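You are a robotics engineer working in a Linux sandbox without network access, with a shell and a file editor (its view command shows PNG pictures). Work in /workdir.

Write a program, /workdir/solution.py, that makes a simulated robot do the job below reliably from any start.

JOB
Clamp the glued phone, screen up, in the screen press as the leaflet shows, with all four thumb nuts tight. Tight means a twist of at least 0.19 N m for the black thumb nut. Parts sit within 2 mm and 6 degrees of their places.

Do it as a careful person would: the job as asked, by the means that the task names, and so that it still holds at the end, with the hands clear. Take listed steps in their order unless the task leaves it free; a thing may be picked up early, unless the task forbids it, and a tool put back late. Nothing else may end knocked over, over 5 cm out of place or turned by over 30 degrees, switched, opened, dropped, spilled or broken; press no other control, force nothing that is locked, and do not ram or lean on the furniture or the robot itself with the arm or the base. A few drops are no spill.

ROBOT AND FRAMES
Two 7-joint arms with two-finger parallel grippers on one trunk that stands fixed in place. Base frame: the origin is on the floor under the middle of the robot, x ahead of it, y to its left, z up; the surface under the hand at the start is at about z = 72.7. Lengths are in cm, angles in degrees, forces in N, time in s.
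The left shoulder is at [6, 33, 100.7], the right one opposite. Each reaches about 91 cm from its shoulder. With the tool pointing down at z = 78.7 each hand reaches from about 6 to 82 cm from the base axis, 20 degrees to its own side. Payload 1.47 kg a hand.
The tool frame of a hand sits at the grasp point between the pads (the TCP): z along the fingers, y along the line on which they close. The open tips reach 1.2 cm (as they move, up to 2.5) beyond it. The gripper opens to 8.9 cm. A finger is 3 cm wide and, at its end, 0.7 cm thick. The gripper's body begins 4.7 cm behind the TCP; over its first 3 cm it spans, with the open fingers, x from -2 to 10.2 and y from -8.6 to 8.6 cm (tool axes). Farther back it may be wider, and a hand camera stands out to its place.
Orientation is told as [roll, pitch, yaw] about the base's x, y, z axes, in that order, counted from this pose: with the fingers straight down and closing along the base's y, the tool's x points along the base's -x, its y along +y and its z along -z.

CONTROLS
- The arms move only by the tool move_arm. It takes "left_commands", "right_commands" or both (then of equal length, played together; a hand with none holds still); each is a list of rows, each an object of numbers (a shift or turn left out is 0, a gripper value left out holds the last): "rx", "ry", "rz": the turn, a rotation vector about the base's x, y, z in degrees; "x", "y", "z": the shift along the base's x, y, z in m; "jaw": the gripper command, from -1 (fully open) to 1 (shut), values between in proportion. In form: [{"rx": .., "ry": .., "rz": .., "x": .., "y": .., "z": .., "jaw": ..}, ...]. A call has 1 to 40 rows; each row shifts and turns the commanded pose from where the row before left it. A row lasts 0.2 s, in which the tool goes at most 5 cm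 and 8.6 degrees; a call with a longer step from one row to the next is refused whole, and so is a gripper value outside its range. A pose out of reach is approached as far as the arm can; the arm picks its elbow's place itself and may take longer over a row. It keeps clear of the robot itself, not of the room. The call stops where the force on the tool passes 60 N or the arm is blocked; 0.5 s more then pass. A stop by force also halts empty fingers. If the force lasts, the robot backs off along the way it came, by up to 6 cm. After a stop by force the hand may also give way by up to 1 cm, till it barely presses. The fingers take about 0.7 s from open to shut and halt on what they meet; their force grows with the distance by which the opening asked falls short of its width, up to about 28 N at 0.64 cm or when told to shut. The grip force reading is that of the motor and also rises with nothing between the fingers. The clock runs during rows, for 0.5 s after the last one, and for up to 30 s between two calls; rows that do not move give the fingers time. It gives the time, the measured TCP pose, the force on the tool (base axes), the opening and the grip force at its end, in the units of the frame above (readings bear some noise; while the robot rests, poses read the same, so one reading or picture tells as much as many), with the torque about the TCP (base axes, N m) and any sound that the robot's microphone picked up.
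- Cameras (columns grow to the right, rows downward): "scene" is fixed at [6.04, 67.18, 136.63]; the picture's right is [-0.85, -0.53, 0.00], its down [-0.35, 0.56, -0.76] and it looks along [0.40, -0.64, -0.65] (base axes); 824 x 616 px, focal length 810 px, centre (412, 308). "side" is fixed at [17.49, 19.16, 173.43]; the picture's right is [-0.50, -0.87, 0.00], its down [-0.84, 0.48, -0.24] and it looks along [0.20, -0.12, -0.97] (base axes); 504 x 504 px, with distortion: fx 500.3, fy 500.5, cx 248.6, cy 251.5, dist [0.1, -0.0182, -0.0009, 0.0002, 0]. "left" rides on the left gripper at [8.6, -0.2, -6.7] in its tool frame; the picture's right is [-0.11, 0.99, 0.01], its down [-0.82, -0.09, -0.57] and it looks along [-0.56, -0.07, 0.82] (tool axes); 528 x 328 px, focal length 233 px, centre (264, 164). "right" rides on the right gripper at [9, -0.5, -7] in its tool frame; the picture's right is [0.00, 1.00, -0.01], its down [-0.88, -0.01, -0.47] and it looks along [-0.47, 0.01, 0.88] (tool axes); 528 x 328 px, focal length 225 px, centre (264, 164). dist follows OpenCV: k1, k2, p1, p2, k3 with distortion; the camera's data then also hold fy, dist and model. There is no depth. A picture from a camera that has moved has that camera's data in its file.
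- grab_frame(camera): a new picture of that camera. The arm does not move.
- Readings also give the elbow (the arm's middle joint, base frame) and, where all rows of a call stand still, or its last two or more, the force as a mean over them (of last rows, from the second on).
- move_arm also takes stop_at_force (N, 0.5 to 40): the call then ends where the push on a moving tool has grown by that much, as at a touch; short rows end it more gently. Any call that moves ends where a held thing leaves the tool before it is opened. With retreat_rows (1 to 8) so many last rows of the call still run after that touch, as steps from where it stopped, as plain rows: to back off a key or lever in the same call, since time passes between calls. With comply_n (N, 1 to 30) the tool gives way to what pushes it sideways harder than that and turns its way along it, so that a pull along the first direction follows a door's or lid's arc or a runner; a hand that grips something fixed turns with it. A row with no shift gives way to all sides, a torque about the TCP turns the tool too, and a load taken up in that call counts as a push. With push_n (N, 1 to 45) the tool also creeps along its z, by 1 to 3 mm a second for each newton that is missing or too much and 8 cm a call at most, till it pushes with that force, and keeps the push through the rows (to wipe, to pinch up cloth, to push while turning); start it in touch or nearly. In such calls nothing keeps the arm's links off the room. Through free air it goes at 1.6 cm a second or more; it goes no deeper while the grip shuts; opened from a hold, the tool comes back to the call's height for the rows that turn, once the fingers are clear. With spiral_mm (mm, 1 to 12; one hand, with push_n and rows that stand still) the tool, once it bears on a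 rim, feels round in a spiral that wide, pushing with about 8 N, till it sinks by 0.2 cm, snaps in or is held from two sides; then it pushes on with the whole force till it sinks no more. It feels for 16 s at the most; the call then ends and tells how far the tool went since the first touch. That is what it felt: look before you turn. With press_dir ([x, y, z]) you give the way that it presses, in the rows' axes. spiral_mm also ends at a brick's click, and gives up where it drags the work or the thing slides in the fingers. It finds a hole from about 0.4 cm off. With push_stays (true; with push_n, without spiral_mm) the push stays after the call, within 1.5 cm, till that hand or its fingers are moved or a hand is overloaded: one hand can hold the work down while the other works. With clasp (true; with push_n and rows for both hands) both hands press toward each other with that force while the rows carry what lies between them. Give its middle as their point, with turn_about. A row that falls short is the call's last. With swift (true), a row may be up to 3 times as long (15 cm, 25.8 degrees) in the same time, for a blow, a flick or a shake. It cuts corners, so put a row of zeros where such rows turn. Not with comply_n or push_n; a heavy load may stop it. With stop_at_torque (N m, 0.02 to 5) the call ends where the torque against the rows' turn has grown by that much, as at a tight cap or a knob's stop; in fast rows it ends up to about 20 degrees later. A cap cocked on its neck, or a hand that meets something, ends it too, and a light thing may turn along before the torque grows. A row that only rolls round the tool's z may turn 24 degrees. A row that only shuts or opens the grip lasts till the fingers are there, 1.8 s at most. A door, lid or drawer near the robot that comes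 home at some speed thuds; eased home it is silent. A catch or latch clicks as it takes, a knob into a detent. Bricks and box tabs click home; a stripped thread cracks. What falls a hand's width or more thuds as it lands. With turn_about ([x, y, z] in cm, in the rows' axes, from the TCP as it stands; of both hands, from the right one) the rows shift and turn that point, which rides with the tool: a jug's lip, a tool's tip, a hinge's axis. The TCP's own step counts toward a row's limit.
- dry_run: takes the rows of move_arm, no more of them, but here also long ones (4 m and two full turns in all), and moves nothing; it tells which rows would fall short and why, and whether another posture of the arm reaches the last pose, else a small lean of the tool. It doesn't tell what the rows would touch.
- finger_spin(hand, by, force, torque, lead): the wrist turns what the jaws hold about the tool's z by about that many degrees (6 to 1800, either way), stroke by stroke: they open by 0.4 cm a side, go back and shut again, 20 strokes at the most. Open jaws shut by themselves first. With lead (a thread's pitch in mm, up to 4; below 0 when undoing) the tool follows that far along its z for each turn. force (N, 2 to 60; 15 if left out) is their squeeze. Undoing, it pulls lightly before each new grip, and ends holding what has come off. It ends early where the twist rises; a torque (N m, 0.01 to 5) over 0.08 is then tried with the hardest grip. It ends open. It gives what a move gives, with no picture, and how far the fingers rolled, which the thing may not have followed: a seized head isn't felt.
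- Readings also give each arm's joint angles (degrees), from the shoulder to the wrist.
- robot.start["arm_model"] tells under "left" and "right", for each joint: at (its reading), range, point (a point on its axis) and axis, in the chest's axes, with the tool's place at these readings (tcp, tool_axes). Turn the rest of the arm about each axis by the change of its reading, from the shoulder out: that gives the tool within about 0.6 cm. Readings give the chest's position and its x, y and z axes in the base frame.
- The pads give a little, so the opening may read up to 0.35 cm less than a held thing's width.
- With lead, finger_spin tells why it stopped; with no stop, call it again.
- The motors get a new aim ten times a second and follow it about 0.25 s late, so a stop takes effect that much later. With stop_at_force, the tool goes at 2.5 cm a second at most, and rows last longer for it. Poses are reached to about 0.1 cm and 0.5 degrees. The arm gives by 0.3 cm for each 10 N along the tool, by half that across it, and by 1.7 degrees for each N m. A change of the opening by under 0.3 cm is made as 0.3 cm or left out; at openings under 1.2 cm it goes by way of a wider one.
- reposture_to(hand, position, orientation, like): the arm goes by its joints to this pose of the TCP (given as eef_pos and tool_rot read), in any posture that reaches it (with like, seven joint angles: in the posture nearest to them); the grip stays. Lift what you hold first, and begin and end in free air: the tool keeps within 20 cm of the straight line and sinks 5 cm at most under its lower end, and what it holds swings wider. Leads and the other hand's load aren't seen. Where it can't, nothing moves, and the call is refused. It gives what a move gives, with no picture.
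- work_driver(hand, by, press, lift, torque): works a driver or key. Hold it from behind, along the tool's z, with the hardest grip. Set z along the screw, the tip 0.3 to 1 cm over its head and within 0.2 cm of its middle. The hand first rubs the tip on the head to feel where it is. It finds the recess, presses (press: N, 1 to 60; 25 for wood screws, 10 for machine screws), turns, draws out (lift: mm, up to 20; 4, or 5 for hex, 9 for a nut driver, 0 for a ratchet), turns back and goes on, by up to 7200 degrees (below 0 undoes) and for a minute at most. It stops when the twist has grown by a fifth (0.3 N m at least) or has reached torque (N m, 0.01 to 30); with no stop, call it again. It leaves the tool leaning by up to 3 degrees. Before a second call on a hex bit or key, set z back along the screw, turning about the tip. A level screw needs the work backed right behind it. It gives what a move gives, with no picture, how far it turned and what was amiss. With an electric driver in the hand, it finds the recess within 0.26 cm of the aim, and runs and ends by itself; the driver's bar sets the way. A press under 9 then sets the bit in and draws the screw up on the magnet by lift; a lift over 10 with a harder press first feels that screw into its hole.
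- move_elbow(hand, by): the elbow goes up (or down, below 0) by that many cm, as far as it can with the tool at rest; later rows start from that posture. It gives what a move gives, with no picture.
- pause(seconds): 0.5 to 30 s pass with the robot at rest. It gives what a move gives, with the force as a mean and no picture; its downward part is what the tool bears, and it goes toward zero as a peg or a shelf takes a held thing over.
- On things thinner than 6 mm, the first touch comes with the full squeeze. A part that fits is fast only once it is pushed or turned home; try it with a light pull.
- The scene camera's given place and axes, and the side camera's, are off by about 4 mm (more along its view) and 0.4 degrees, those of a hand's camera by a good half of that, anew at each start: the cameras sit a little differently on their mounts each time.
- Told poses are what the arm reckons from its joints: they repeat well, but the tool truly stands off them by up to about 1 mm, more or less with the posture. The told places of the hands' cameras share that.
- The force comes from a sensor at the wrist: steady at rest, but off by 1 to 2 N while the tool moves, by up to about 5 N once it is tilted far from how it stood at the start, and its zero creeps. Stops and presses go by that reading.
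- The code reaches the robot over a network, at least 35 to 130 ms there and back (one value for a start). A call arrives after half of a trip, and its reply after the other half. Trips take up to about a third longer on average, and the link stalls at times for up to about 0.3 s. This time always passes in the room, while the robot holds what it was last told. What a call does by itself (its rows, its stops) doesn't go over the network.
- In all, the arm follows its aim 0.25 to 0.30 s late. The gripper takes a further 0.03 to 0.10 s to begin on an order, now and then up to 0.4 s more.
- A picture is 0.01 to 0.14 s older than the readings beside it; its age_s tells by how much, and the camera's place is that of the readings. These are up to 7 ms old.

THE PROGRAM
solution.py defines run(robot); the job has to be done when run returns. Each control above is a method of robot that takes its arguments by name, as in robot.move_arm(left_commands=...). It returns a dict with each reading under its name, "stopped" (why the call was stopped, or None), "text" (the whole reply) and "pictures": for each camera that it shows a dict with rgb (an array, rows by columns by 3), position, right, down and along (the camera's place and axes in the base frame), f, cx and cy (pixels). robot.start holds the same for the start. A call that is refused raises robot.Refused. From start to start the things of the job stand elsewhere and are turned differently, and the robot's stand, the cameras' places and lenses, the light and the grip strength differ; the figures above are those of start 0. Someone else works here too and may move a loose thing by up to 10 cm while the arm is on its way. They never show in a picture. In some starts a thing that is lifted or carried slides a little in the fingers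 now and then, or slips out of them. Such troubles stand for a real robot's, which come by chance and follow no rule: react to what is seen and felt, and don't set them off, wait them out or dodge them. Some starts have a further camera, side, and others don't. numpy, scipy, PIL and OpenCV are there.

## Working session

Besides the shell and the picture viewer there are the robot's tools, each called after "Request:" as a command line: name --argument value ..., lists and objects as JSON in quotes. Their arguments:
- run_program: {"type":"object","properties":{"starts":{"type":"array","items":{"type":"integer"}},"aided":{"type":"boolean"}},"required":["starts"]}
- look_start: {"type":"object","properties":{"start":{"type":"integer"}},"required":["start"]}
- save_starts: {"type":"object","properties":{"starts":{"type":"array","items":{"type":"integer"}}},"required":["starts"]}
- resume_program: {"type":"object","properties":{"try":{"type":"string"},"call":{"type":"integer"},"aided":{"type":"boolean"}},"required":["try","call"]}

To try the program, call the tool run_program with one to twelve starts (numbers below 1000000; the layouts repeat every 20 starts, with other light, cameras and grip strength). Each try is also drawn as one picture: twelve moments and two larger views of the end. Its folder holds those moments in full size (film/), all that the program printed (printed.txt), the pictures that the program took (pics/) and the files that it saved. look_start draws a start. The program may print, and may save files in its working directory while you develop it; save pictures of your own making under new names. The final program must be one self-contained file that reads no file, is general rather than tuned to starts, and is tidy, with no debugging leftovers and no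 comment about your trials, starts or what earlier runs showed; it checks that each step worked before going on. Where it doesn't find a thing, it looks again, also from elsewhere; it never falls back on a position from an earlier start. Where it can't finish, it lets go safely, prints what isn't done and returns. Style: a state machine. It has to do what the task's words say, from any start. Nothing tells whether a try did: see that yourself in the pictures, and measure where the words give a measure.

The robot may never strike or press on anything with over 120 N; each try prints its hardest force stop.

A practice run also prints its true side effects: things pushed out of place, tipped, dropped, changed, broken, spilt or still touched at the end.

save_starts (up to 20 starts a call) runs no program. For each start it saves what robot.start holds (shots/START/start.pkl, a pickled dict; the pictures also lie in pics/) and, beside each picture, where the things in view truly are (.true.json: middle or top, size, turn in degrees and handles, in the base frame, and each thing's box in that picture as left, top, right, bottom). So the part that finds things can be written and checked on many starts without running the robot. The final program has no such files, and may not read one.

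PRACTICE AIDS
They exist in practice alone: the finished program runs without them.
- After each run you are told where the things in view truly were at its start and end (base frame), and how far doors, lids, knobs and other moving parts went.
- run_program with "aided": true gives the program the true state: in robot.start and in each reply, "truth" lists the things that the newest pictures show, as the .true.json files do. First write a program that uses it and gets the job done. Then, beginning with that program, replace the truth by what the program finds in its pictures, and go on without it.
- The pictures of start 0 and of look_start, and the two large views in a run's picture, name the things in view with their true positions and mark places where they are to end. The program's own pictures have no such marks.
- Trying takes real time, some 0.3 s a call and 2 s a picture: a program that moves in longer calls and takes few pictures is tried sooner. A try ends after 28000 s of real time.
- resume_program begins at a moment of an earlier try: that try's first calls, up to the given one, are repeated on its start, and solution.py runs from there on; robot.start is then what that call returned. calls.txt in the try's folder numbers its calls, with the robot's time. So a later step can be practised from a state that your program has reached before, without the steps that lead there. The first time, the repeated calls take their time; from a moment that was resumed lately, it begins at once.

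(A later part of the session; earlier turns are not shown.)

```bash
cd /workdir && ls && wc -l src/*.py && cat ed.py && cat final.sh build.sh
```

```text
__pycache__
ba.py
build.sh
crops.py
dbg.py
dev.py
e40.py
e41.py
e42.py
e43.py
e44.py
e45.py
e46.py
e47.py
e48.py
e49.py
e50.py
e51.py
e52.py
e53.py
e54.py
ed.py
final.sh
fing.py
fingfit.py
last.py
lg.sh
meas.py
montage.py
ortho.py
perr.py
pics
runs
rv.py
shots
sm.sh
solution.py
src
src_bak1
src_bak2
src_bak3
src_bak4
src_bak5
src_bak6
src_bak7
src_bak8
start0
t1.py
t10.py
t11.py
t12.py
t13.py
t14.py
t15.py
t16.py
t17.py
t18.py
t19.py
t2.py
t20.py
t21.py
t22.py
t23.py
t24.py
t25.py
t26.py
t27.py
t28.py
t29.py
t3.py
t30.py
t31.py
t32.py
t33.py
t34.py
t35.py
t36.py
t37.py
t38.py
t39.py
t4.py
t40.py
t41.py
t42.py
t43.py
t44.py
t45.py
t46.py
t47.py
t48.py
t49.py
t5.py
t50.py
t51.py
t52.py
t53.py
t54.py
t55.py
t56.py
t57.py
t58.py
t59.py
t6.py
t60.py
t61.py
t62.py
t63.py
t64.py
t65.py
t66.py
t67.py
t68.py
t69.py
t7.py
t70.py
t71.py
t72.py
t73.py
t74.py
t8.py
t9.py
tmp
x1.py
x2.py
x3.py
x4.py
x5.py
x6.py
x7.py
x8.py
x_fall.py
x_mould.py
x_near.py
x_pad.py
x_stop.py
x_tmp.py
x_wash.py
xlib.py
   105 src/p1_geometry.py
   266 src/p2_models.py
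   279 src/p3_vision.py
   374 src/p4_bench.py
   222 src/p5_arm.py
   261 src/p6_plan.py
   727 src/p7_job.py
  2234 total
import glob
def path(n): return glob.glob(f'/workdir/src/p{n}*.py')[0]
def sub(n,*pairs):
    p=path(n);s=open(p).read()
    for a,b in zip(pairs[::2],pairs[1::2]):
        assert s.count(a)==1,(s.count(a),a);s=s.replace(a,b)
    open(p,'w').write(s)
def span(n,a,b,new):
    p=path(n);s=open(p).read();assert s.count(a)==1,(s.count(a),a);i=s.index(a);j=s.index(b,i+1) if b else len(s)
    open(p,'w').write(s[:i]+new+s[j:])
#!/bin/bash
# the final build: no debugging lines
cd /workdir
cat src/p[1-9]*.py | grep -v '#DBG' > ${1:-solution.py}
python -m py_compile ${1:-solution.py}
#!/bin/bash
# [R=checkpoint] build.sh [extra.py] : debug build
cd /workdir
cat src/p1*.py dbg.py src/p[2-9]*.py $1 > solution.py
if [ -n "$R" ]; then sed -i "s#^RESUME = None#RESUME = '/workdir/$(ls $R | tail -1)'#" solution.py; fi
python -m py_compile solution.py
```

```bash
cd /workdir && cat src/p4_bench.py
```

```text
# ---------------------------------------------------------------- the bench

ORDER = dict(dowel=2, mould=1, phone=1, pad=1, sleeve=4, plate=1, washer=4, nut=4)
ROUND = ("dowel", "sleeve", "washer", "nut")
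REVERSIBLE = ("dowel", "sleeve", "washer")  # both ends are alike
SOFT = ("mould", "pad")
UPPER = ("plate", "washer", "nut")  # once fitted, they show better than the press under them
BENEATH = dict(mould=["dowel"], phone=["mould"], pad=["phone"], plate=["pad", "sleeve"],
               washer=["plate"], nut=["washer"])
SURE, CERTAIN = 0.5, 0.7  # qualities of a match from which on a part, or one askew, counts as seen
CELL = 0.2  # of the charts in which parts are sought
# The patch of colour by which a part is noticed: half sizes (or radius, 0), and its heights.
PATCHES = dict(mould=(7.9, 2.8, [0.4]), phone=(4.83, 2.5, [0.76]), pad=(7.9, 2.7, [0.5]),
               nut=(1.4, 0, [0.9, 1.5]), plate=(2.86, 0.71, [1.9, 2.6]),
               sleeve=(0.85, 0, [0.9]), washer=(1.05, 0, [0.3, 1.0]), dowel=(0.45, 0, [0.4, 1.8]))
LOOKALIKES = dict(pad=["phone"], plate=["phone", "pad", "nut"], nut=["phone", "pad"],
                  washer=["phone"], dowel=["nut", "sleeve"])


@dataclass(eq=False)
class Part:
    kind: str
    pose: np.ndarray
    quality: float = 1.0
    seat: int = None  # which of its kind's seats it has
    run: float = 0.0  # of a nut: how far it has been turned down its thread
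    snug: bool = False  # and whether it has been tightened

    @property
    def colour(self):
        """What it looks like; of a washer on edge, only the top of the rim is lit."""
        return "rim" if self.kind == "washer" and 50 < tilt_of(self.pose) < 130 else self.kind


class Bench:
    """What is known of the kit, the leaflet and the parts."""

    def __init__(self, kit, scale):
        self.leaflet = self.table = None
        self.gauged = False  # whether its height has been felt
        self.loose, self.fitted = [], []
        self.doubted = []  # parts that the hand went for and did not get
        self.kit = self.base = kit  # the poses of the tray and of the press that stands on it
        self.set_scale(scale)

    def set_scale(self, scale):
        self.scale = scale
        self.press = press_shape().scaled(scale)
        self.tray = tray_shape().add(holders_shape()).scaled(scale)
        self.shapes = {kind: part_shape(kind).scaled(scale) for kind in ORDER}

    def move_press(self, pose):
        self.base = level([*pose[:2, 3], self.base[2, 3]], yaw_of(pose))
        for part in self.fitted:
            part.pose = self.seat(part.kind, part.seat)

    @classmethod
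    def find(cls, views):
        """The bench, if the pictures show the tray with the press on it."""
        cell = 0.5
        xs, ys = np.arange(10, 100, cell), np.arange(-80, 70, cell)
        grid = lattice(xs, ys, [TABLE_GUESS + 0.8]).reshape(len(xs), len(ys), 3)
        green, yellow = chart_of(views, "table", grid), chart_of(views, "dowel", grid)
        layers = list(itertools.product(range(-30, 31, 2), (0.97, 1.0, 1.03)))
        scores = np.array([0.5 * stands_out(yellow, LABEL, yaw, 1.5, cell / size)
                           - stands_out(green, TRAY, yaw, 2.0, cell / size)
                           for yaw, size in layers])
        for layer, row, column in peaks(scores, 0.1, 5, 6):
            yaw, size = layers[layer]
            guess = level(grid[row, column] - Z * TRAY_TOP, yaw)
            both = tray_shape().add(press_shape())
            kit = fit(both.scaled(size), guess, views, (0.7, 0.9, 0.7), (0, 0, 1.2),
                      stretch=0.015, slack=0.7)
            size *= kit.scale
            kit = fit(both.scaled(size), kit.pose, views, 0.3, (0, 0, 0.4), stretch=0.01, slack=0.7)
            size *= kit.scale
            if fit(press_shape().scaled(size), kit.pose, views, 0.1, 0.1, slack=0.7).score > 0.5:
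                return cls(kit.pose, size)
        return None

    def assembly(self):
        """The shape of the press with the upper parts that are fitted."""
        shape = Shape().add(self.press)
        for part in self.fitted:
            if part.kind in UPPER:
                shape.add(self.shapes[part.kind], place_of(inverse(self.base) @ part.pose))
        return shape

    def find_press(self, views):
        """Follow the press, should it have been pushed on its tray."""
        press = self.assembly()
        for reach in (0, 10):
            ways = lattice(spread(-reach, reach, 2.5), spread(-reach, reach, 2.5), [0])
            best = max((fit(press, shifted(way) @ self.base, views, (0.7, 0.7, 0),
                            (0, 0, 2 + reach / 2), slack=0.7) for way in ways), key=lambda f: f.score)
            log("again", place_of(best.pose) - place_of(self.base), turn_between(self.base, best.pose)[2], best.score, reach)  #DBG
            if best.score > 0.55:
                if distance(best.pose, self.base) + abs(turn_between(self.base, best.pose)[2]) / 4 > 0.5:
                    self.move_press(best.pose)
                return

    def at(self, x, y, z):
        """The pose of a place on the tray, given at scale 1."""
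        return self.kit @ shifted(self.scale * np.array([x, y, z]))

    def on_press(self, x, y, z):
        return self.base @ shifted(self.scale * np.array([x, y, z]))

    def seat(self, kind, number):
        """The pose in which a part is to end."""
        below = dict(phone=["mould"], pad=["mould", "phone"], plate=["sleeve"],
                     washer=["sleeve", "plate"], nut=["sleeve", "plate", "washer"])
        height = sum(HEIGHTS[other] for other in below.get(kind, ()))
        if kind == "dowel":
            return self.on_press(*HOLES[number], -HOLE_DEPTH)
        return self.on_press(*(STUDS[number] if kind in ROUND else (0, 0)), height)

    def entry(self, kind):
        """The height of a part's underside where it first meets what guides it to its seat."""
        dowels = HEIGHTS["dowel"] - HOLE_DEPTH
        return self.at(0, 0, dict(dowel=0, mould=dowels, phone=0.76, pad=dowels).get(kind, STUD_TOP))[2, 3]

    def free_seats(self, kind):
        taken = [part.seat for part in self.fitted if part.kind == kind]
        return [number for number in range(ORDER[kind]) if number not in taken]

    @property
    def due(self):
        """The kind of part that the leaflet calls for next."""
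        return next((kind for kind in ORDER if self.free_seats(kind)), None)

    def seat_of(self, part):
        """The number of the free seat in or on which a round part stands, else None."""
        for number in self.free_seats(part.kind) if part.kind in ROUND and tilt_of(part.pose) < 10 else ():
            way = place_of(part.pose) - place_of(self.seat(part.kind, number))
            if np.linalg.norm(way[:2]) < 0.4 and way[2] < dict(dowel=1.0, nut=1.2).get(part.kind, 0.3):
                return number
        return None

    def obstacles(self, but=None):
        clouds = [self.cloud(part) for part in self.fitted + self.loose if part is not but]
        return np.vstack([carry(self.kit, self.tray.cloud), carry(self.base, self.press.cloud),
                          self.leaflet] + clouds)

    def middle(self, part):
        return carry(part.pose, Z * HEIGHTS[part.kind] * self.scale / 2)

    def cloud(self, part):
        return carry(part.pose, self.shapes[part.kind].cloud)

    def covers(self, parts, margin=0.05):
        return [(self.shapes[part.kind], part.pose, margin) for part in parts]

    def balance(self, view):
        """Tell a picture the colour that the bare tray has in it."""
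        x, y, hx, hy = TRAY
        spots = lattice(spread(x - hx + 1, x + hx - 1, 1), spread(y - hy + 1, y + hy - 1, 1),
                        [TRAY_TOP])
        spots = spots[(spots[:, 0] < -10) | (np.abs(spots[:, 1] + 8) < 1) | (spots[:, 1] < -26)
                      | (np.abs(spots[:, 1] - 8) < 1) | (spots[:, 0] > 10)]
        colours = view.colours(carry(self.kit, spots * self.scale))
        colours = colours[colours.max(1) < 1.7 * colours.min(1)]  # a coloured part may be in the way
        if len(colours) > 30:
            view.grey = np.median(colours, axis=0)
        return view

    def ground(self, points, parts=(), least=1.5):
        """The height at these points of the faces that are at least twice so wide."""
        height = np.full(len(points), self.at(0, 0, TABLE_TOP)[2, 3])
        things = [(self.tray, self.kit), (self.press, self.base)]
        for shape, pose in things + [(self.shapes[p.kind], p.pose) for p in parts]:
            local = carry(inverse(pose), points)[:, :2]
            for solid in shape.solids[shape.solids[:, 3:5].min(1) > least]:
                over = (np.abs(local - solid[:2]) < solid[3:5]).all(1)
                height[over] = np.maximum(height[over], pose[2, 3] + solid[2] + solid[5])
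        return height

    def find_leaflet(self, views):
        guesses = [self.at(x, y, TABLE_TOP + 0.4) @ turned(Z * yaw)
                   for x in (16, 20) for y in spread(-15, 15, 6) for yaw in spread(-21, 21, 7)]
        card, views = leaflet_shape(), [view.behind([(self.tray, self.kit, 0.7)]) for view in views]
        fits = [fit(card, guess, views, (1.2, 1.8, 0), (0, 0, 2.2), "table", stretch=0.03,
                    pivot=place_of(guess), slack=0.7) for guess in guesses]
        best = max(fits, key=lambda f: f.score * np.sqrt(f.length))
        self.leaflet = carry(best.pose, card.cloud * best.scale)
        log('leaflet', place_of(inverse(self.kit) @ best.pose), yaw_of(best.pose) - yaw_of(self.kit), best.score)  #DBG
        return best.score > 0.6

    def match(self, part, views):
        """How well the part's outline agrees with a patch of its colour."""
        hx, hy, _ = PATCHES[part.kind]
        cloud = self.shapes[part.kind].cloud
        if part.kind in ("phone", "plate"):
            heights = [HEIGHTS[part.kind], cloud[:, 2].max() / self.scale]
            cloud = lattice([-hx, hx], [-hy, hy], heights) * self.scale
        cloud = carry(part.pose, cloud)
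        if part.colour == "rim":
            cloud = cloud[cloud[:, 2] > cloud[:, 2].max() - 0.6]
        return overlap(views, part.colour, cloud)

    def presence(self, part, view):
        """Whether a picture shows a fitted part in its place; None where too little is in sight."""
        others = [other for other in self.fitted if other is not part]
        view = view.behind(self.covers(others) + [(self.press, self.base, 0.05)])
        found = fit(self.shapes[part.kind], part.pose, [view], (0.1, 0.1, 0), 0.3, part.kind)
        log("presence", part.kind, part.seat, found.score, distance(found.pose, part.pose), round(found.length), self.match(part, [view]))  #DBG
        return None
        return None if found.length < 40 else found.score > 0.75

    def settled(self, kind, pose):
        """The pose put exactly on what is under it, and how far above that it was."""
        shape = self.shapes[kind]
        if kind in REVERSIBLE and tilt_of(pose) > 135:
            pose = pose @ overturned(kind, self.scale)
        if tilt_of(pose) < (4.0 if kind in ROUND else 1.5):
            pose = level(place_of(pose), yaw_of(pose))
        elif tilt_of(pose) > 175:
            pose = level(place_of(pose)) @ turned(X * 180)
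        elif abs(tilt_of(pose) - 90) < 5:
            pose = turned(swing_between(pose[:3, 2], pose[:3, 2] * [1, 1, 0]), carry(pose, shape.middle)) @ pose
        points = carry(pose, np.vstack([shape.cloud, [0, 0, 0]]))
        pegs = kind == "washer" and tilt_of(pose) < 1
        gap = (points[:, 2] - self.ground(points, self.fitted, 0.6 if pegs else 1.5)).min()
        return shifted(-Z * gap) @ pose, gap

    def measure(self, part, views, doubt=1.0):
        """The part as it lies in the pictures, from a guess that is about right."""
        kind, shape, slant = part.kind, self.shapes[part.kind], tilt_of(part.pose)
        askew = abs(slant - 90 * round(slant / 90)) > 3
        tilt = 4.0 if askew else dict(nut=4.0, plate=2.0, dowel=0.0, sleeve=0.0).get(kind, 1.0)
        yaw = 4.0 if kind not in ROUND else 10.0 if slant > 20 else 0.0
        found = fit(shape, part.pose, views, (0.2 * doubt, 0.2 * doubt, 0.3 if tilt else 0.08),
                    (tilt, tilt, yaw * doubt), kind, slack=0.5)
        rest, gap = self.settled(kind, found.pose)
        leeway = 0.55 if kind == "washer" and tilt_of(rest) < 1 else 0.35
        if abs(gap) < leeway:  # else it rests on something unknown
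            found = fit(shape, rest, views, (0.12, 0.12, 0), (0, 0, yaw / 8), kind, stretch=0.01, slack=0.5)
        part = Part(kind, found.pose)
        colour = self.match(part, views)
        if kind == "pad":  # it may be bent
            part.quality = ((found.score + colour) / 2) ** 2 * min(colour / 0.85, 1) * (gap > -leeway)
        elif part.colour == "rim":
            part.quality = 0.8 * found.score ** 2 * min(colour / 0.42, 1)
        else:
            outline = max(found.score, colour) if kind in ("dowel", "sleeve") else found.score  # they gleam
            part.quality = outline ** 2 * min(colour / 0.7, 1)
        if max(gap, part.pose[2, 3] - self.ground(self.middle(part)[None])[0]) < -leeway:
            part.quality *= 0.6  # it would be sunk in the tray
        part.detail = (found.score, colour)  #DBG
        return part

    def blind(self, kind, views):
        """The views without the known things that look like this kind."""
        x, y, hx, hy = LABEL
        outlines = [self.leaflet] + [self.cloud(p) for p in self.loose
                                     if p.kind in LOOKALIKES.get(kind, ())]
        if kind in ("dowel", "washer"):
            corners = lattice([x - hx, x + hx], [y - hy, y + hy], [TRAY_TOP])
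            outlines.append(carry(self.kit, corners * self.scale))
        return [view.without(outlines) for view in views]

    def area(self):
        """A grid of points on the table all round the kit."""
        xs, ys = np.arange(-36, 28, CELL), np.arange(-56, 56, CELL)
        return carry(self.at(0, 0, TABLE_TOP), lattice(xs, ys, [0])).reshape(len(xs), len(ys), 3)

    def find_table(self, views):
        """Note over which points of the area the table lies."""
        grid, (x, y, hx, hy) = self.area(), self.scale * np.array(TRAY)
        beyond = (np.abs(carry(inverse(self.kit), grid)[..., :2] - [x, y]) - [hx, hy]).max(2)
        green = chart_of(views, "table", grid)
        green = (green > 0.5 * np.median(green[np.abs(beyond - 1.5) < 0.7])).astype(np.uint8)
        green = cv2.morphologyEx(green, cv2.MORPH_OPEN, np.ones((9, 9))) | (beyond < 2)
        hull = cv2.convexHull(cv2.findNonZero(green))
        self.table = cv2.fillConvexPoly(green, hull, 1)

    def candidates(self, kind, views, thorough=False):
        """For each patch of the kind's colour, the poses in which a part may rest there."""
        hx, hy, heights = PATCHES[kind]
        grid, small = self.area(), kind in ROUND
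        ground = self.ground(grid.reshape(-1, 3), self.fitted + self.loose * small).reshape(grid.shape[:2])
        near = np.ones((11, 11) if small else (21, 21))
        floors = [np.dstack([grid[..., :2], spill(ground, near)]) for spill in (cv2.dilate, cv2.erode)]
        charts = [chart_of(views, kind, floor + Z * height).clip(-0.2) for floor in floors for height in heights]
        stacks = [list(itertools.product(charts, [0] if small else range(0, 180, 10), [hx]))]
        if kind == "nut":  # on a dark ground it is noticed by its bright middle
            stacks[0] += [(-chart, 0, 0.6) for chart in charts]
        if small and thorough:  # on its side it makes a narrower, higher patch
            colour, half = ("rim", 0.45) if kind == "washer" else (kind, 0.6 * hx)
            stacks.append([(chart_of(views, colour, floor + Z * 1.7 * hx), 0, half) for floor in floors])
        for layers in stacks:
            scores = np.array([stands_out(chart, (0, 0, half, hy), yaw, 0.7, CELL / self.scale)
                               for chart, yaw, half in layers])
            scores *= (cv2.dilate if small else cv2.erode)(self.table, near)
            for layer, row, column in peaks(scores, 0.15, 11, ORDER[kind] + (20 if thorough else 10)):
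                places = np.unique([floor[row, column] for floor in floors], axis=0)
                yield [level(place, yaw_of(self.kit) + layers[layer][1]) for place in places]
        for x, y in WASHER_PEGS if kind == "washer" else ():
            yield [self.at(x, y, RISER_TOP)]
        for number in self.free_seats(kind) if kind == self.due and small else ():
            seat = shifted(Z * THREAD * (kind == "nut")) @ self.seat(kind, number)
            yield [seat, shifted(Z * 0.4) @ seat]

    def tumbled(self, kind, views, rest):
        """The part, lying any way near a resting pose, that best covers a patch of its colour."""
        chance, middle, small = np.random.default_rng(0), self.shapes[kind].middle, kind in ROUND
        ways, turns = ((0.4, 0.4, 0.4), (60, 60, 60)) if small else ((0.4, 0.8, 1.3), (30, 10, 6))
        parts = [Part(kind, rest)] + [Part(kind, shifted(Z * 3) @ rest)] * (not small)
        for share in (1, 0.6, 0.3, 0.15):
            parts += [Part(kind, part.pose @ shifted(share * chance.normal(0, ways))
                           @ turned(share * chance.normal(0, turns), middle))
                      for part in parts * (240 // len(parts))]
            parts = sorted(parts, key=lambda part: -self.match(part, views))[:6]
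        return parts

    def best_of(self, guesses, views):
        if guesses[0].kind == "phone":  # its patch of colour doesn't tell which way round it lies
            guesses = [replace(guess, pose=guess.pose @ turned(Z * a) @ shifted(X * 0.2))
                       for guess in guesses for a in (0, 180)]
        return max((self.measure(guess, views) for guess in guesses), key=lambda part: part.quality)

    def guesses(self, kind, views, rest, thorough):
        """A part in each of the ways in which it is likely to rest at a place."""
        upright = [Part(kind, rest)] + [Part(kind, rest @ overturned(kind, self.scale))] * (kind == "nut")
        if kind not in ROUND or (kind == "washer" and not thorough):
            return upright
        play = 0.27 * max(HEIGHTS[kind], 1.3)
        fallen = [Part(kind, rest @ turned(Z * a) @ shifted(X * b) @ lying(kind, self.scale))
                  for a in range(0, 180 if kind in REVERSIBLE else 360, 20) for b in (-play, 0, play)]
        fallen.sort(key=lambda part: -self.match(part, views))
        return upright + fallen[:9 if thorough else 1:3]

    def among(self, part, others, reach=1.2):
        """Whether one of the others is at the part's place, seen from above."""
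        return any(np.linalg.norm((self.middle(part) - self.middle(other))[:2]) < reach for other in others)

    def search(self, kind, views, thorough=False):
        """The parts of a kind that the pictures show, the surest first."""
        views, parts, places = self.blind(kind, views), [], []
        border = 12 if kind in ROUND else 40
        for rests in self.candidates(kind, views, thorough):
            spot = place_of(rests[0]) + Z
            close = sorted(views, key=lambda view: (not view.sees(spot[None], border)[0],
                                                    np.linalg.norm(place_of(view.pose) - spot)))[:3]
            guesses = [guess for rest in rests for guess in self.guesses(kind, close, rest, thorough)]
            parts.append(self.best_of(guesses, close))
            places.append((rests[-1], close))
        certain = [part for part in parts if part.quality > CERTAIN]
        for rest, close in places * thorough:
            if not self.among(Part(kind, rest), certain):
                askew = self.best_of(self.tumbled(kind, close, rest), close)
                parts += [askew] * bool(askew.quality > CERTAIN)
        found = []
        for part in sorted(parts, key=lambda part: -part.quality):
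            if part.quality > SURE and not self.among(part, found, 1.4):
                found.append(part)
        return found

    def take_stock(self, views):
        """Find all the parts that are still loose; one that is due may lie any way."""
        self.loose = []
        for kind in filter(self.free_seats, PATCHES):
            alike = (kind, "dowel") if kind == self.due else ROUND
            fitted = [part for part in self.fitted if part.kind in alike]
            wanted = len(self.free_seats(kind))
            for thorough in (False, True):
                found = [part for part in self.search(kind, views, thorough) if not self.among(part, fitted)]
                trusted = [part for part in found if not self.among(part, self.doubted)]
                log("stock", kind, *[f"{self.middle(p)} t{tilt_of(p.pose):.0f} q{p.quality:.2f}" for p in found])  #DBG
                if kind != self.due or len(trusted) >= wanted:
                    break
            self.loose += sorted(found, key=lambda part: part not in trusted)[:wanted]
```

```bash
cd /workdir && sed -n 1,420p src/p7_job.py
```

```text
# ---------------------------------------------------------------- the job

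MAX_SETBACKS = 8  # in a row
MAX_SETBACKS = 5  #DBG
SEATED, TIGHT, TWIST = 0.14, 0.22, 0.28  # N m: a nut has met its washer; is surely tight; the aim
# The first pictures: how far ahead and aside the hand is, how it leans and how wide it opens.
SURVEY_SHOTS = ((56, 26, 25, FULL_OPEN), (60, 16, 44, 2.5), (58, 8, 30, 1.2), (50, 2, 15, 4.0),
                (46, 16, 10, 6.5))


class State(Enum):
    SURVEY = auto()
    GAUGE = auto()
    CHOOSE = auto()
    SEARCH = auto()
    PICK = auto()
    SET_ASIDE = auto()
    INSPECT = auto()
    INSERT = auto()
    PRESS_HOME = auto()
    STRAIGHTEN = auto()
    TIGHTEN = auto()
    CHECK = auto()
    RECOVER = auto()
    FINISH = auto()
    END = auto()


class Job:
    """A state machine: each state is the method of its name, which gives the next state."""

    def __init__(self, robot):
        self.robot = robot
        self.state = State.SURVEY
        self.arms = [Arm(robot, "left"), Arm(robot, "right")]
        self.arm = self.arms[0]  # the one at work; the other rests
        self.bench = self.move = None
        self.held = None  # the pose of the part in the hand, in the tool frame
        self.perched = False  # whether a dowel was felt to stand on its hole's rim
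        self.slack = []  # the nuts on the studs that are yet to be proved tight
        self.vacated = set()  # kind and seat of the parts that were found gone from their places
        self.setbacks = 0  # since the last step that worked
        self.misses = 0  # grips tried since a part last got anywhere

    def run(self):
        while self.state is not State.END:
            name = self.state.name.lower()
            log("STATE", self.state.name, self.arm.readings.get("t"), time.strftime("%H:%M:%S")); checkpoint(self, self.state)  #DBG
            try:
                self.state = getattr(self, name)()
            except (Setback, self.robot.Refused, ValueError, LookupError, cv2.error) as trouble:
                print(f"{name}: {str(trouble)[:100]}")
                log("SETBACK", trouble, "" if isinstance(trouble, Setback) else __import__("traceback").format_exc())  #DBG
                self.setbacks += 1
                if self.state is State.FINISH:
                    self.state = State.END
                else:
                    self.state = State.RECOVER if self.setbacks < MAX_SETBACKS else State.FINISH

    # ------------------------------------------------------------ means

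    @property
    def offset(self):
        """After a setback, the cameras look from so much farther on."""
        return (0, -4, 4)[self.setbacks % 3]

    def aloft(self, pose):
        """The pose, raised till hand and part pass over the studs."""
        height = 15.0 if self.held is not None and self.move.part.kind == "pad" else 10.5
        return shifted(Z * max(0, self.bench.kit[2, 3] + height - pose[2, 3])) @ pose

    def gap_to_leaflet(self, tool):
        return gap_to(HAND_BOXES, carry(inverse(tool), self.bench.leaflet))

    def route(self, arm, start, goal):
        """Poses from the start to above the goal, over the kit and clear of the leaflet."""
        for back in (0, 7, 14):
            stops = [start, self.aloft(start), self.aloft(goal)]
            if back:
                stops[2:2] = [shifted(-X * back) @ stop for stop in stops[1:]]
            poses = [pose for a, b in zip(stops, stops[1:]) for pose in arm.between(a, b)]
            gaps = [self.gap_to_leaflet(pose) for pose in poses]
            if min(gaps) > min(2.0, gaps[0] - 0.1, gaps[-1] - 0.1):
                break
        return poses

    def travel(self, goal, width=None):
        stopped = self.arm.follow(self.route(self.arm, self.arm.pose, goal), width)
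        self.arrive(self.aloft(goal), stopped)
        self.arm.tuck_elbow()

    def approach(self, goal, width=None):
        """Go straight to a pose among the things, with nothing to be touched on the way."""
        self.arrive(goal, self.arm.go(goal, width, step=0.4, stop_at_force=5))

    def arrive(self, goal, stopped):
        pose = self.arm.pose
        if stopped or distance(pose, goal) > 0.6 or np.linalg.norm(turn_between(pose, goal)) > 3:
            log("short", place_of(pose), place_of(goal), turn_between(pose, goal), self.arm.read("joint angles"))  #DBG
            raise Setback(stopped or "the hand fell short")
        self.arm.tare = float(np.clip(self.arm.read("force")[2], 0, 5))

    def rest(self):
        """Take the hand as near to its resting place as it gets, and unwind the arm from there."""
        stopped = self.arm.follow(self.route(self.arm, self.arm.pose, self.arm.home))
        if self.arm.above(self.bench.kit) < 17:
            raise Setback(stopped or "the hand fell short")
        self.arm.unwind()

    def use(self, arm):
        """Work with this arm. The one at work rests if it's the other, or its wrist is flipped."""
        if arm is not self.arm or arm.read("joint angles")[5] < 0:
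            self.rest()
            self.arm = arm

    def look(self):
        return self.bench.balance(self.arm.look())

    def overview(self, arm):
        """Pictures of this arm's half of the bench, from above."""
        self.use(arm)
        views = []
        for x, y in ((-7, 6), (-7, 28), (8, 26), (8, 4)):
            camera = place_of(self.bench.at(x + self.offset, (y + self.offset) * arm.side, 27))
            camera[1] = arm.side * max(arm.side * camera[1], -12)
            poses = [tool_pose(camera + X * dx, yaw, lean) @ shifted([-9, 0, 7]) for dx in (0, 4, -4, 8, -8)
                     for lean in (22, 12, 32, 0) for yaw in (180, 180 - 35 * arm.side)]
            pose = next((pose for pose in poses if Planner.strain(arm, pose) < 2.0), None)
            if pose is not None:
                self.travel(pose, FULL_OPEN)
                views.append(self.look())
        return views

    def sight_press(self, view, near, part):
        """Find the press anew behind a part, the most exactly about a place; tells if it's seen."""
        bench = self.bench
        others = bench.loose + [other for other in bench.fitted if other.kind not in UPPER]
        view = view.behind(bench.covers(others) + bench.covers([part], 0.15))
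        close, far = (fit(bench.assembly(), bench.base, [view], np.array([0.25, 0.25, 0]) * doubt,
                          (0.15, 0.15, 0.8 * doubt), pivot=place_of(near)) for doubt in (1, 3))
        found = far if far.score > close.score + 0.04 else close
        log("press", carry(found.pose @ inverse(bench.base), place_of(near)) - place_of(near), turn_between(bench.base, found.pose), found.score, round(found.length), "FAR" * (found is far))  #DBG
        if found.length < 60:  # all but hidden: nothing speaks against its known place
            return True
        if found.score > 0.5:
            spot = carry(inverse(bench.base), place_of(near))
            bench.move_press(level(carry(found.pose, spot), yaw_of(found.pose)) @ shifted(-spot))
        return found.score > 0.5

    def sight_held(self, view):
        """Measure how the part sits in the fingers, where it may have slid."""
        tool, kind = self.arm.pose, self.move.part.kind
        shape, guess = self.bench.shapes[kind], tool @ self.held
        if not self.arm.holding:
            raise Setback(f"the {kind} has left the fingers")
        if kind == "pad":
            return self.sight_pad(view)
        if kind == "mould":  # it gives in the grip
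            shape = shape.scaled([1, self.arm.width / (WIDTHS[kind] * self.bench.scale), 1])
        slide = (0.5, 0.04, 0.3), (0.5, 3 if kind in ROUND else 6, 0.7)
        still, slid = (fit(shape, guess, [view], *doubts, kind, 0.005, tool[:3, :3], carry(tool, Z * 2))
                       for doubts in ((0.04, 0.4), slide))
        before, after = (view.project(carry(pose, shape.cloud))[:, 1] for pose in (guess, slid.pose))
        log("held", *[x for f in (still, slid) for x in ((place_of(f.pose) - place_of(guess)) @ tool[:3, :3], turn_between(guess, f.pose) @ tool[:3, :3], f.score)])  #DBG
        if max(still.score, slid.score) < 0.45 and kind not in ROUND:
            raise Setback(f"the {kind} is not seen in the fingers")
        if slid.score > max(still.score + 0.12, 0.6) and np.abs(after - before).mean() > 1.8:
            log("SLID", np.abs(after - before).mean())  #DBG
            self.held = inverse(tool) @ slid.pose
        elif kind not in ROUND and still.score > 0.6:
            self.held = inverse(tool) @ still.pose

    def sight_pad(self, view):
        """The pad bends: only the hole in its short end tells how far it has slid."""
        guess, end = self.arm.pose @ self.held, copy.copy(self.bench.shapes["pad"])
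        hole = np.sign(self.held[0, 0]) * HOLES[0][0] * self.bench.scale * X
        end.edges = end.edges[np.abs(end.edges[:, 0] - hole[0]) < 1.2]
        drooping = guess @ turned(np.cross(Z, unit(hole)) * 11, hole)
        found = max((fit(end, shifted(Z * rise) @ drooping, [view], (0.4, 0.05, 0.3), (0, 5, 0.3), "pad",
                         axes=guess[:3, :3], pivot=carry(guess, hole + Z * rise)) for rise in (0.2, 0.7)),
                    key=lambda found: found.score)
        slid = (carry(inverse(guess) @ found.pose, hole) - hole)[0]
        log("pad end", carry(inverse(guess) @ found.pose, hole) - hole, turn_between(guess, found.pose) @ guess[:3, :3], found.score)  #DBG
        if found.score < 0.6:
            raise Setback("the pad is not seen in the fingers")
        if abs(slid) > 0.3:
            self.held = self.held @ shifted(X * slid)

    def tool_for(self, goal):
        """The tool's pose that brings the held part to a pose."""
        part = self.arm.pose @ self.held
        turn = (swing_between(part[:3, 2], goal[:3, 2]) if self.move.part.kind in ROUND
                else turn_between(part, goal))
        return shifted(place_of(goal) - place_of(part)) @ turned(turn, place_of(part)) @ self.arm.pose

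    def line_up(self, goal, height):
        """Bring the held part so high above its goal; gives the tool's pose for the goal."""
        bench, arm = self.bench, self.arm
        on_press = inverse(bench.base) @ goal
        for _ in range(4):
            view = self.look()
            self.sight_held(view)
            if distance(goal, bench.base) < 10:
                if not self.sight_press(view, goal, Part(self.move.part.kind, arm.pose @ self.held)):
                    raise Setback("the press is not where it was seen")
                goal = bench.base @ on_press
            tool = self.tool_for(goal)
            if np.linalg.norm(turn_between(tool, self.move.place)) > 20:
                raise Setback(f"the {self.move.part.kind} has turned in the fingers")
            above = shifted(Z * height) @ tool
            if distance(above, arm.pose) < 0.4 and np.linalg.norm(turn_between(above, arm.pose)) < 2:
                break
            self.approach(shifted(Z * max(0, arm.above(above) - 1)) @ above)
            self.approach(above)
        return tool

    def hover(self, tool):
        """Each move ends a little off: repeat till the part is exactly over its goal."""
        arm, kind = self.arm, self.move.part.kind
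        leeway = [0.6, 0.6, 5 if kind in ROUND else 0.4 if kind == "pad" else 0.15]
        for _ in range(8):
            if (np.abs(turn_between(arm.pose, tool)) < leeway).all():
                break
            self.approach(shifted(Z * 0.3) @ tool @ turned(Z * 1.5))
            self.approach(tool)
        aim = place_of(tool @ self.held)
        for height in (0, 0.25) * 4:
            self.approach(shifted(aim + Z * height - place_of(arm.pose @ self.held)) @ arm.pose)
            if np.linalg.norm((aim - place_of(arm.pose @ self.held))[:2]) < 0.03:
                break

    def drape(self, tool):
        """Lay the pad's long, hanging end beyond its dowel; draw it on with the short end raised."""
        pad = tool @ self.held
        back = -np.sign(self.held[0, 0]) * pad[:3, 0]
        for out, up, pitch in ((3.2, 5.5, 0), (3.0, 1.4, 0), (2.0, 1.3, 15), (0.3, 1.0, 15), (0.1, 0.6, 0)):
            raised = turned(np.cross(Z, back) * pitch, place_of(pad) - 1.2 * back) @ tool
            self.approach(shifted(back * out + Z * up) @ raised)

    def lower(self, tool, depth):
        """Bring the held part down, from so high over its seat; at a rim, feel for the way in."""
        arm, kind = self.arm, self.move.part.kind
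        def note(n): log(n, place_of(arm.pose @ self.held) - place_of(tool @ self.held), turn_between(tool, arm.pose), "depth", depth, arm.read("force"), arm.readings["t"])  #DBG
        rings = dict(mould=[0.08], plate=[0.08], phone=[0.07, 0.14]).get(kind, [])
        for nudge in np.vstack([0 * X] + [compass(6) * radius for radius in rings]):
            if nudge.any():
                arm.shift(Z * 0.5)
            self.hover(shifted(nudge + Z * (depth + 0.3)) @ tool)
            if arm.sink(shifted(Z * (depth - 0.2)) @ tool, 3):
                note("entry")  #DBG
                break
            note("no entry")  #DBG
            arm.picture()  #DBG
        else:
            arm.bear_down(10, 0.6, spiral_mm=3)
            note("spiral")  #DBG
        enough = dict(pad=0.35, nut=THREAD + 0.3).get(kind, 0.25)
        arm.sink(shifted(Z * (enough - 0.1)) @ tool, 5, comply_n=2)
        note("sunk")  #DBG
        if kind in ("sleeve", "plate", "washer", "nut") and arm.above(tool) > enough - 0.05:
            arm.bear_down(10, 0.6, spiral_mm=2)  # it has caught on a stud
            enough += 0.25
            note("ledge")  #DBG
        if arm.above(tool) > enough:
            arm.picture()  #DBG
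            raise Setback(f"the {kind} did not go down")
        down = arm.pose
        strayed = (place_of(down) - place_of(tool)) * [1, 1, 0]
        if kind in ROUND and np.linalg.norm(strayed) > 0.2:  # its stud must keep it from going on
            if not arm.feel(shifted(0.5 * unit(strayed)) @ down, 3, 0.04):
                raise Setback(f"the {kind} went down beside its stud")
            note("tether")  #DBG
            arm.go(down)

    def sound(self, tool, depth):
        """Feel beside the hole how far the dowel sticks out; gives the tool's pose that seats it."""
        arm, goal = self.arm, tool @ self.held
        beside = shifted(1.5 * unit((place_of(self.bench.base) - place_of(goal)) * [1, 1, 0]) + Z * depth) @ tool
        self.approach(shifted(Z * 0.8) @ beside)
        if not arm.feel(shifted(-Z) @ beside, 3, 0.06):
            raise Setback("the dowel met nothing")
        longer = arm.above(beside)
        log("sound", longer, arm.read("force"))  #DBG
        sight = carry(arm.pose, HAND_BOXES[0, :3]) - carry(arm.pose @ self.held, Z)
        way = sight / sight[2] if abs(longer) > 0.12 else Z  # pictures miss only what lies along this
        self.held = inverse(arm.pose) @ shifted(-way * longer) @ arm.pose @ self.held
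        arm.shift(Z * 0.4)
        return self.tool_for(goal)

    def work_in(self, tool, depth):
        """Start the dowel in its hole, and bring it as far down as the fingers can."""
        arm, tool = self.arm, self.sound(tool, depth)
        def note(n, *a): log(n, place_of(arm.pose @ self.held) - place_of(tool @ self.held) - Z * depth, turn_between(tool, arm.pose), arm.read("force"), *a)  #DBG
        self.hover(shifted(Z * (depth + 0.3)) @ tool)
        arm.sink(shifted(Z * (depth - 0.2)) @ tool, 3)
        note("first", depth)  #DBG
        for search in ({}, dict(spiral_mm=6 if self.setbacks else 3)):
            arm.bear_down(9, 0.6 if search else 2.0, **search)
            note("spiral" if search else "entry")  #DBG
            self.twist(tool, depth)
            if arm.above(tool) < depth - 0.2:
                return
        raise Setback("the dowel did not find its hole")

    def twist(self, tool, depth):
        """Turn a dowel that binds, under a light push: at some turn it slides home."""
        arm, axis = self.arm, place_of(self.arm.pose @ self.held)
        planner = Planner(self.bench, self.arms, "dowel")
        angles = planner.swivel(arm, shifted(-Z * arm.above(self.move.place)) @ arm.pose, axis)
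        angle = 0
        for aim in angles:
            if arm.above(tool) < 0.12:
                break
            shares = spread(0, 1, NOTCH / abs(aim - angle))[1:]
            arm.bear_down(7, 1.0, [turned(Z * (aim - angle) * share, axis) @ arm.pose for share in shares])
            angle = aim
            log("turn", place_of(arm.pose @ self.held) - place_of(tool @ self.held) - Z * depth, turn_between(tool, arm.pose), arm.read("force"), aim, len(angles))  #DBG

    def touches(self, point, arms=None):
        return Planner(self.bench, arms or self.arms, "dowel").touches(point, self.arm)

    def touch(self, ways, force):
        """Feel for a point with shut fingertips; gives how far above it they met something."""
        arm, tool = cheapest(ways)
        self.use(arm)
        if distance(arm.pose, tool) > 4 or arm.width > 0.2:
            self.travel(tool)
            arm.set_width(0)
        self.approach(shifted(Z * 1.3) @ tool)
        if not arm.feel(shifted(-Z * 1.3) @ tool, force, 0.08):
            raise Setback("the fingertips met nothing")
        log("touch", arm.name, place_of(arm.pose) - place_of(tool), tool_yaw(tool), np.degrees(np.arcsin(tool[2, 0])))  #DBG
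        return arm.above(tool)

    def reach_down(self, tool, kind):
        """Lower the open fingers round a part; gives the pose that suits it, by feel if it lies flat."""
        arm, width = self.arm, self.move.grip.width
        tips = carry(tool, corners_of(finger_boxes(width)))
        flat = kind in ROUND and (tips[:, 2] - self.bench.ground(tips)).min() < SKIN + 0.15
        self.approach(withdrawn(tool, 2.5), width + PLAY)
        met = arm.feel(shifted(Z * 0.3 * flat) @ tool, 4, 0.25)
        if flat and not met:
            arm.feel(shifted(-Z * 0.25) @ tool, 3, 0.06)
        log("down", place_of(arm.pose) - place_of(tool), flat)  #DBG
        if distance(arm.pose, tool) > 0.35:
            raise Setback(f"something is in the way of the fingers at the {kind}")
        if flat:
            tool = shifted(Z * arm.above(tool)) @ tool
            arm.shift(Z * 0.1)
        return tool

    def release(self):
        self.arm.set_width(self.arm.gripped[1] + 0.65)
        self.held = None

    def put_down(self, tool):
        """Lower the held part till it rests, at about this pose of the tool, and let go."""
        self.arm.feel(shifted(Z * 0.5) @ tool, 5, 0.4)
        self.arm.feel(shifted(-Z * 0.5) @ tool, 3, 0.06)
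        log("put down", place_of(self.arm.pose) - place_of(tool))  #DBG
        self.release()

    def rise(self):
        """Draw the hand straight up; tells whether it came free."""
        return not self.arm.feel(self.aloft(self.arm.pose), 12, 0.5)

    def empty_hand(self):
        """Put a held part back, or leave it where it sticks, and get the hand clear."""
        arm, move = self.arm, self.move
        if self.held is not None and arm.holding and self.rise():
            arm.follow(self.route(arm, arm.pose, move.pick))
            if not arm.lost:
                self.put_down(shifted(-Z * arm.above(move.pick)) @ arm.pose)
        else:
            arm.set_width(arm.width + 1.0)
        self.held = None
        self.rise()

    def sweep(self, angle, axis, fast, then=(), **options):
        """Turn the hand clockwise round a stud, and go on; gives why it was stopped, or None."""
        start = self.arm.pose
        if fast and start[2, 2] < -0.999:  # a mere roll may go in long steps
            poses = [start @ turned(Z * angle * s) for s in spread(0, 1, 22.6 / (abs(angle) + 0.1))]
        else:
            poses = [shifted(-Z * PITCH * angle * s / 360) @ turned(-Z * angle * s, axis) @ start
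                     for s in spread(0, 1, 7.6 / (abs(angle) + 0.1))]
        return self.arm.follow(poses[1:] + list(then), **options)

    def wring(self, axis, zero):
        """Turn the gripped nut bit by bit, up to the full twist; gives the most that it bore."""
        arm, start, twists = self.arm, self.arm.pose, [0.0]
        while twists[-1] < TWIST and turn_between(arm.pose, start)[2] < 44 and len(twists) < 25:
            arm.follow([turned(-Z * np.clip(25 * (TWIST - twists[-1]), 2, 5), axis) @ arm.pose])
            twists.append(arm.twist_about(axis) - zero)
            if "crack" in arm.readings["text"]: log("CRACK")  #DBG
        log("wring", turn_between(start, arm.pose)[2], np.array(twists[1:]), arm.read("force"))  #DBG
        return max(twists)

    def shows(self, part, height=0.0, leeway=0.25):
        """Whether a picture, from here or else from aside, shows a part so high over its seat."""
        bench, kind, start = self.bench, part.kind, self.arm.pose
        if np.linalg.norm((start - part.pose)[:2, 3]) > 4:
            arm, start = cheapest(self.touches(place_of(part.pose) + 5 * Z))
            self.use(arm)
        for way in (0 * X, -4 * X + 3 * Y, -4 * X - 3 * Y):
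            self.travel(shifted(way) @ start)
            if kind not in ROUND:
                self.arm.set_width(FULL_OPEN)
            view = self.look()
            if not self.sight_press(view, part.pose, part):
                continue
            seat = shifted(Z * height) @ bench.seat(kind, part.seat)
            doubt = dict(nut=(0.03, 0.03, 0.3), pad=(0.4, 0.3, 0)).get(kind, (0.2, 0.2, 0))
            found = fit(bench.shapes[kind], seat, [view], doubt, 1.0, kind)
            log("check", kind, place_of(found.pose) - place_of(seat), turn_between(seat, found.pose), found.score, self.arm.readings["t"])  #DBG
            if found.score > (0.78 if kind == "pad" else 0.62) and distance(found.pose, seat) < leeway:
                return True
        return False

    # ------------------------------------------------------------ states
```

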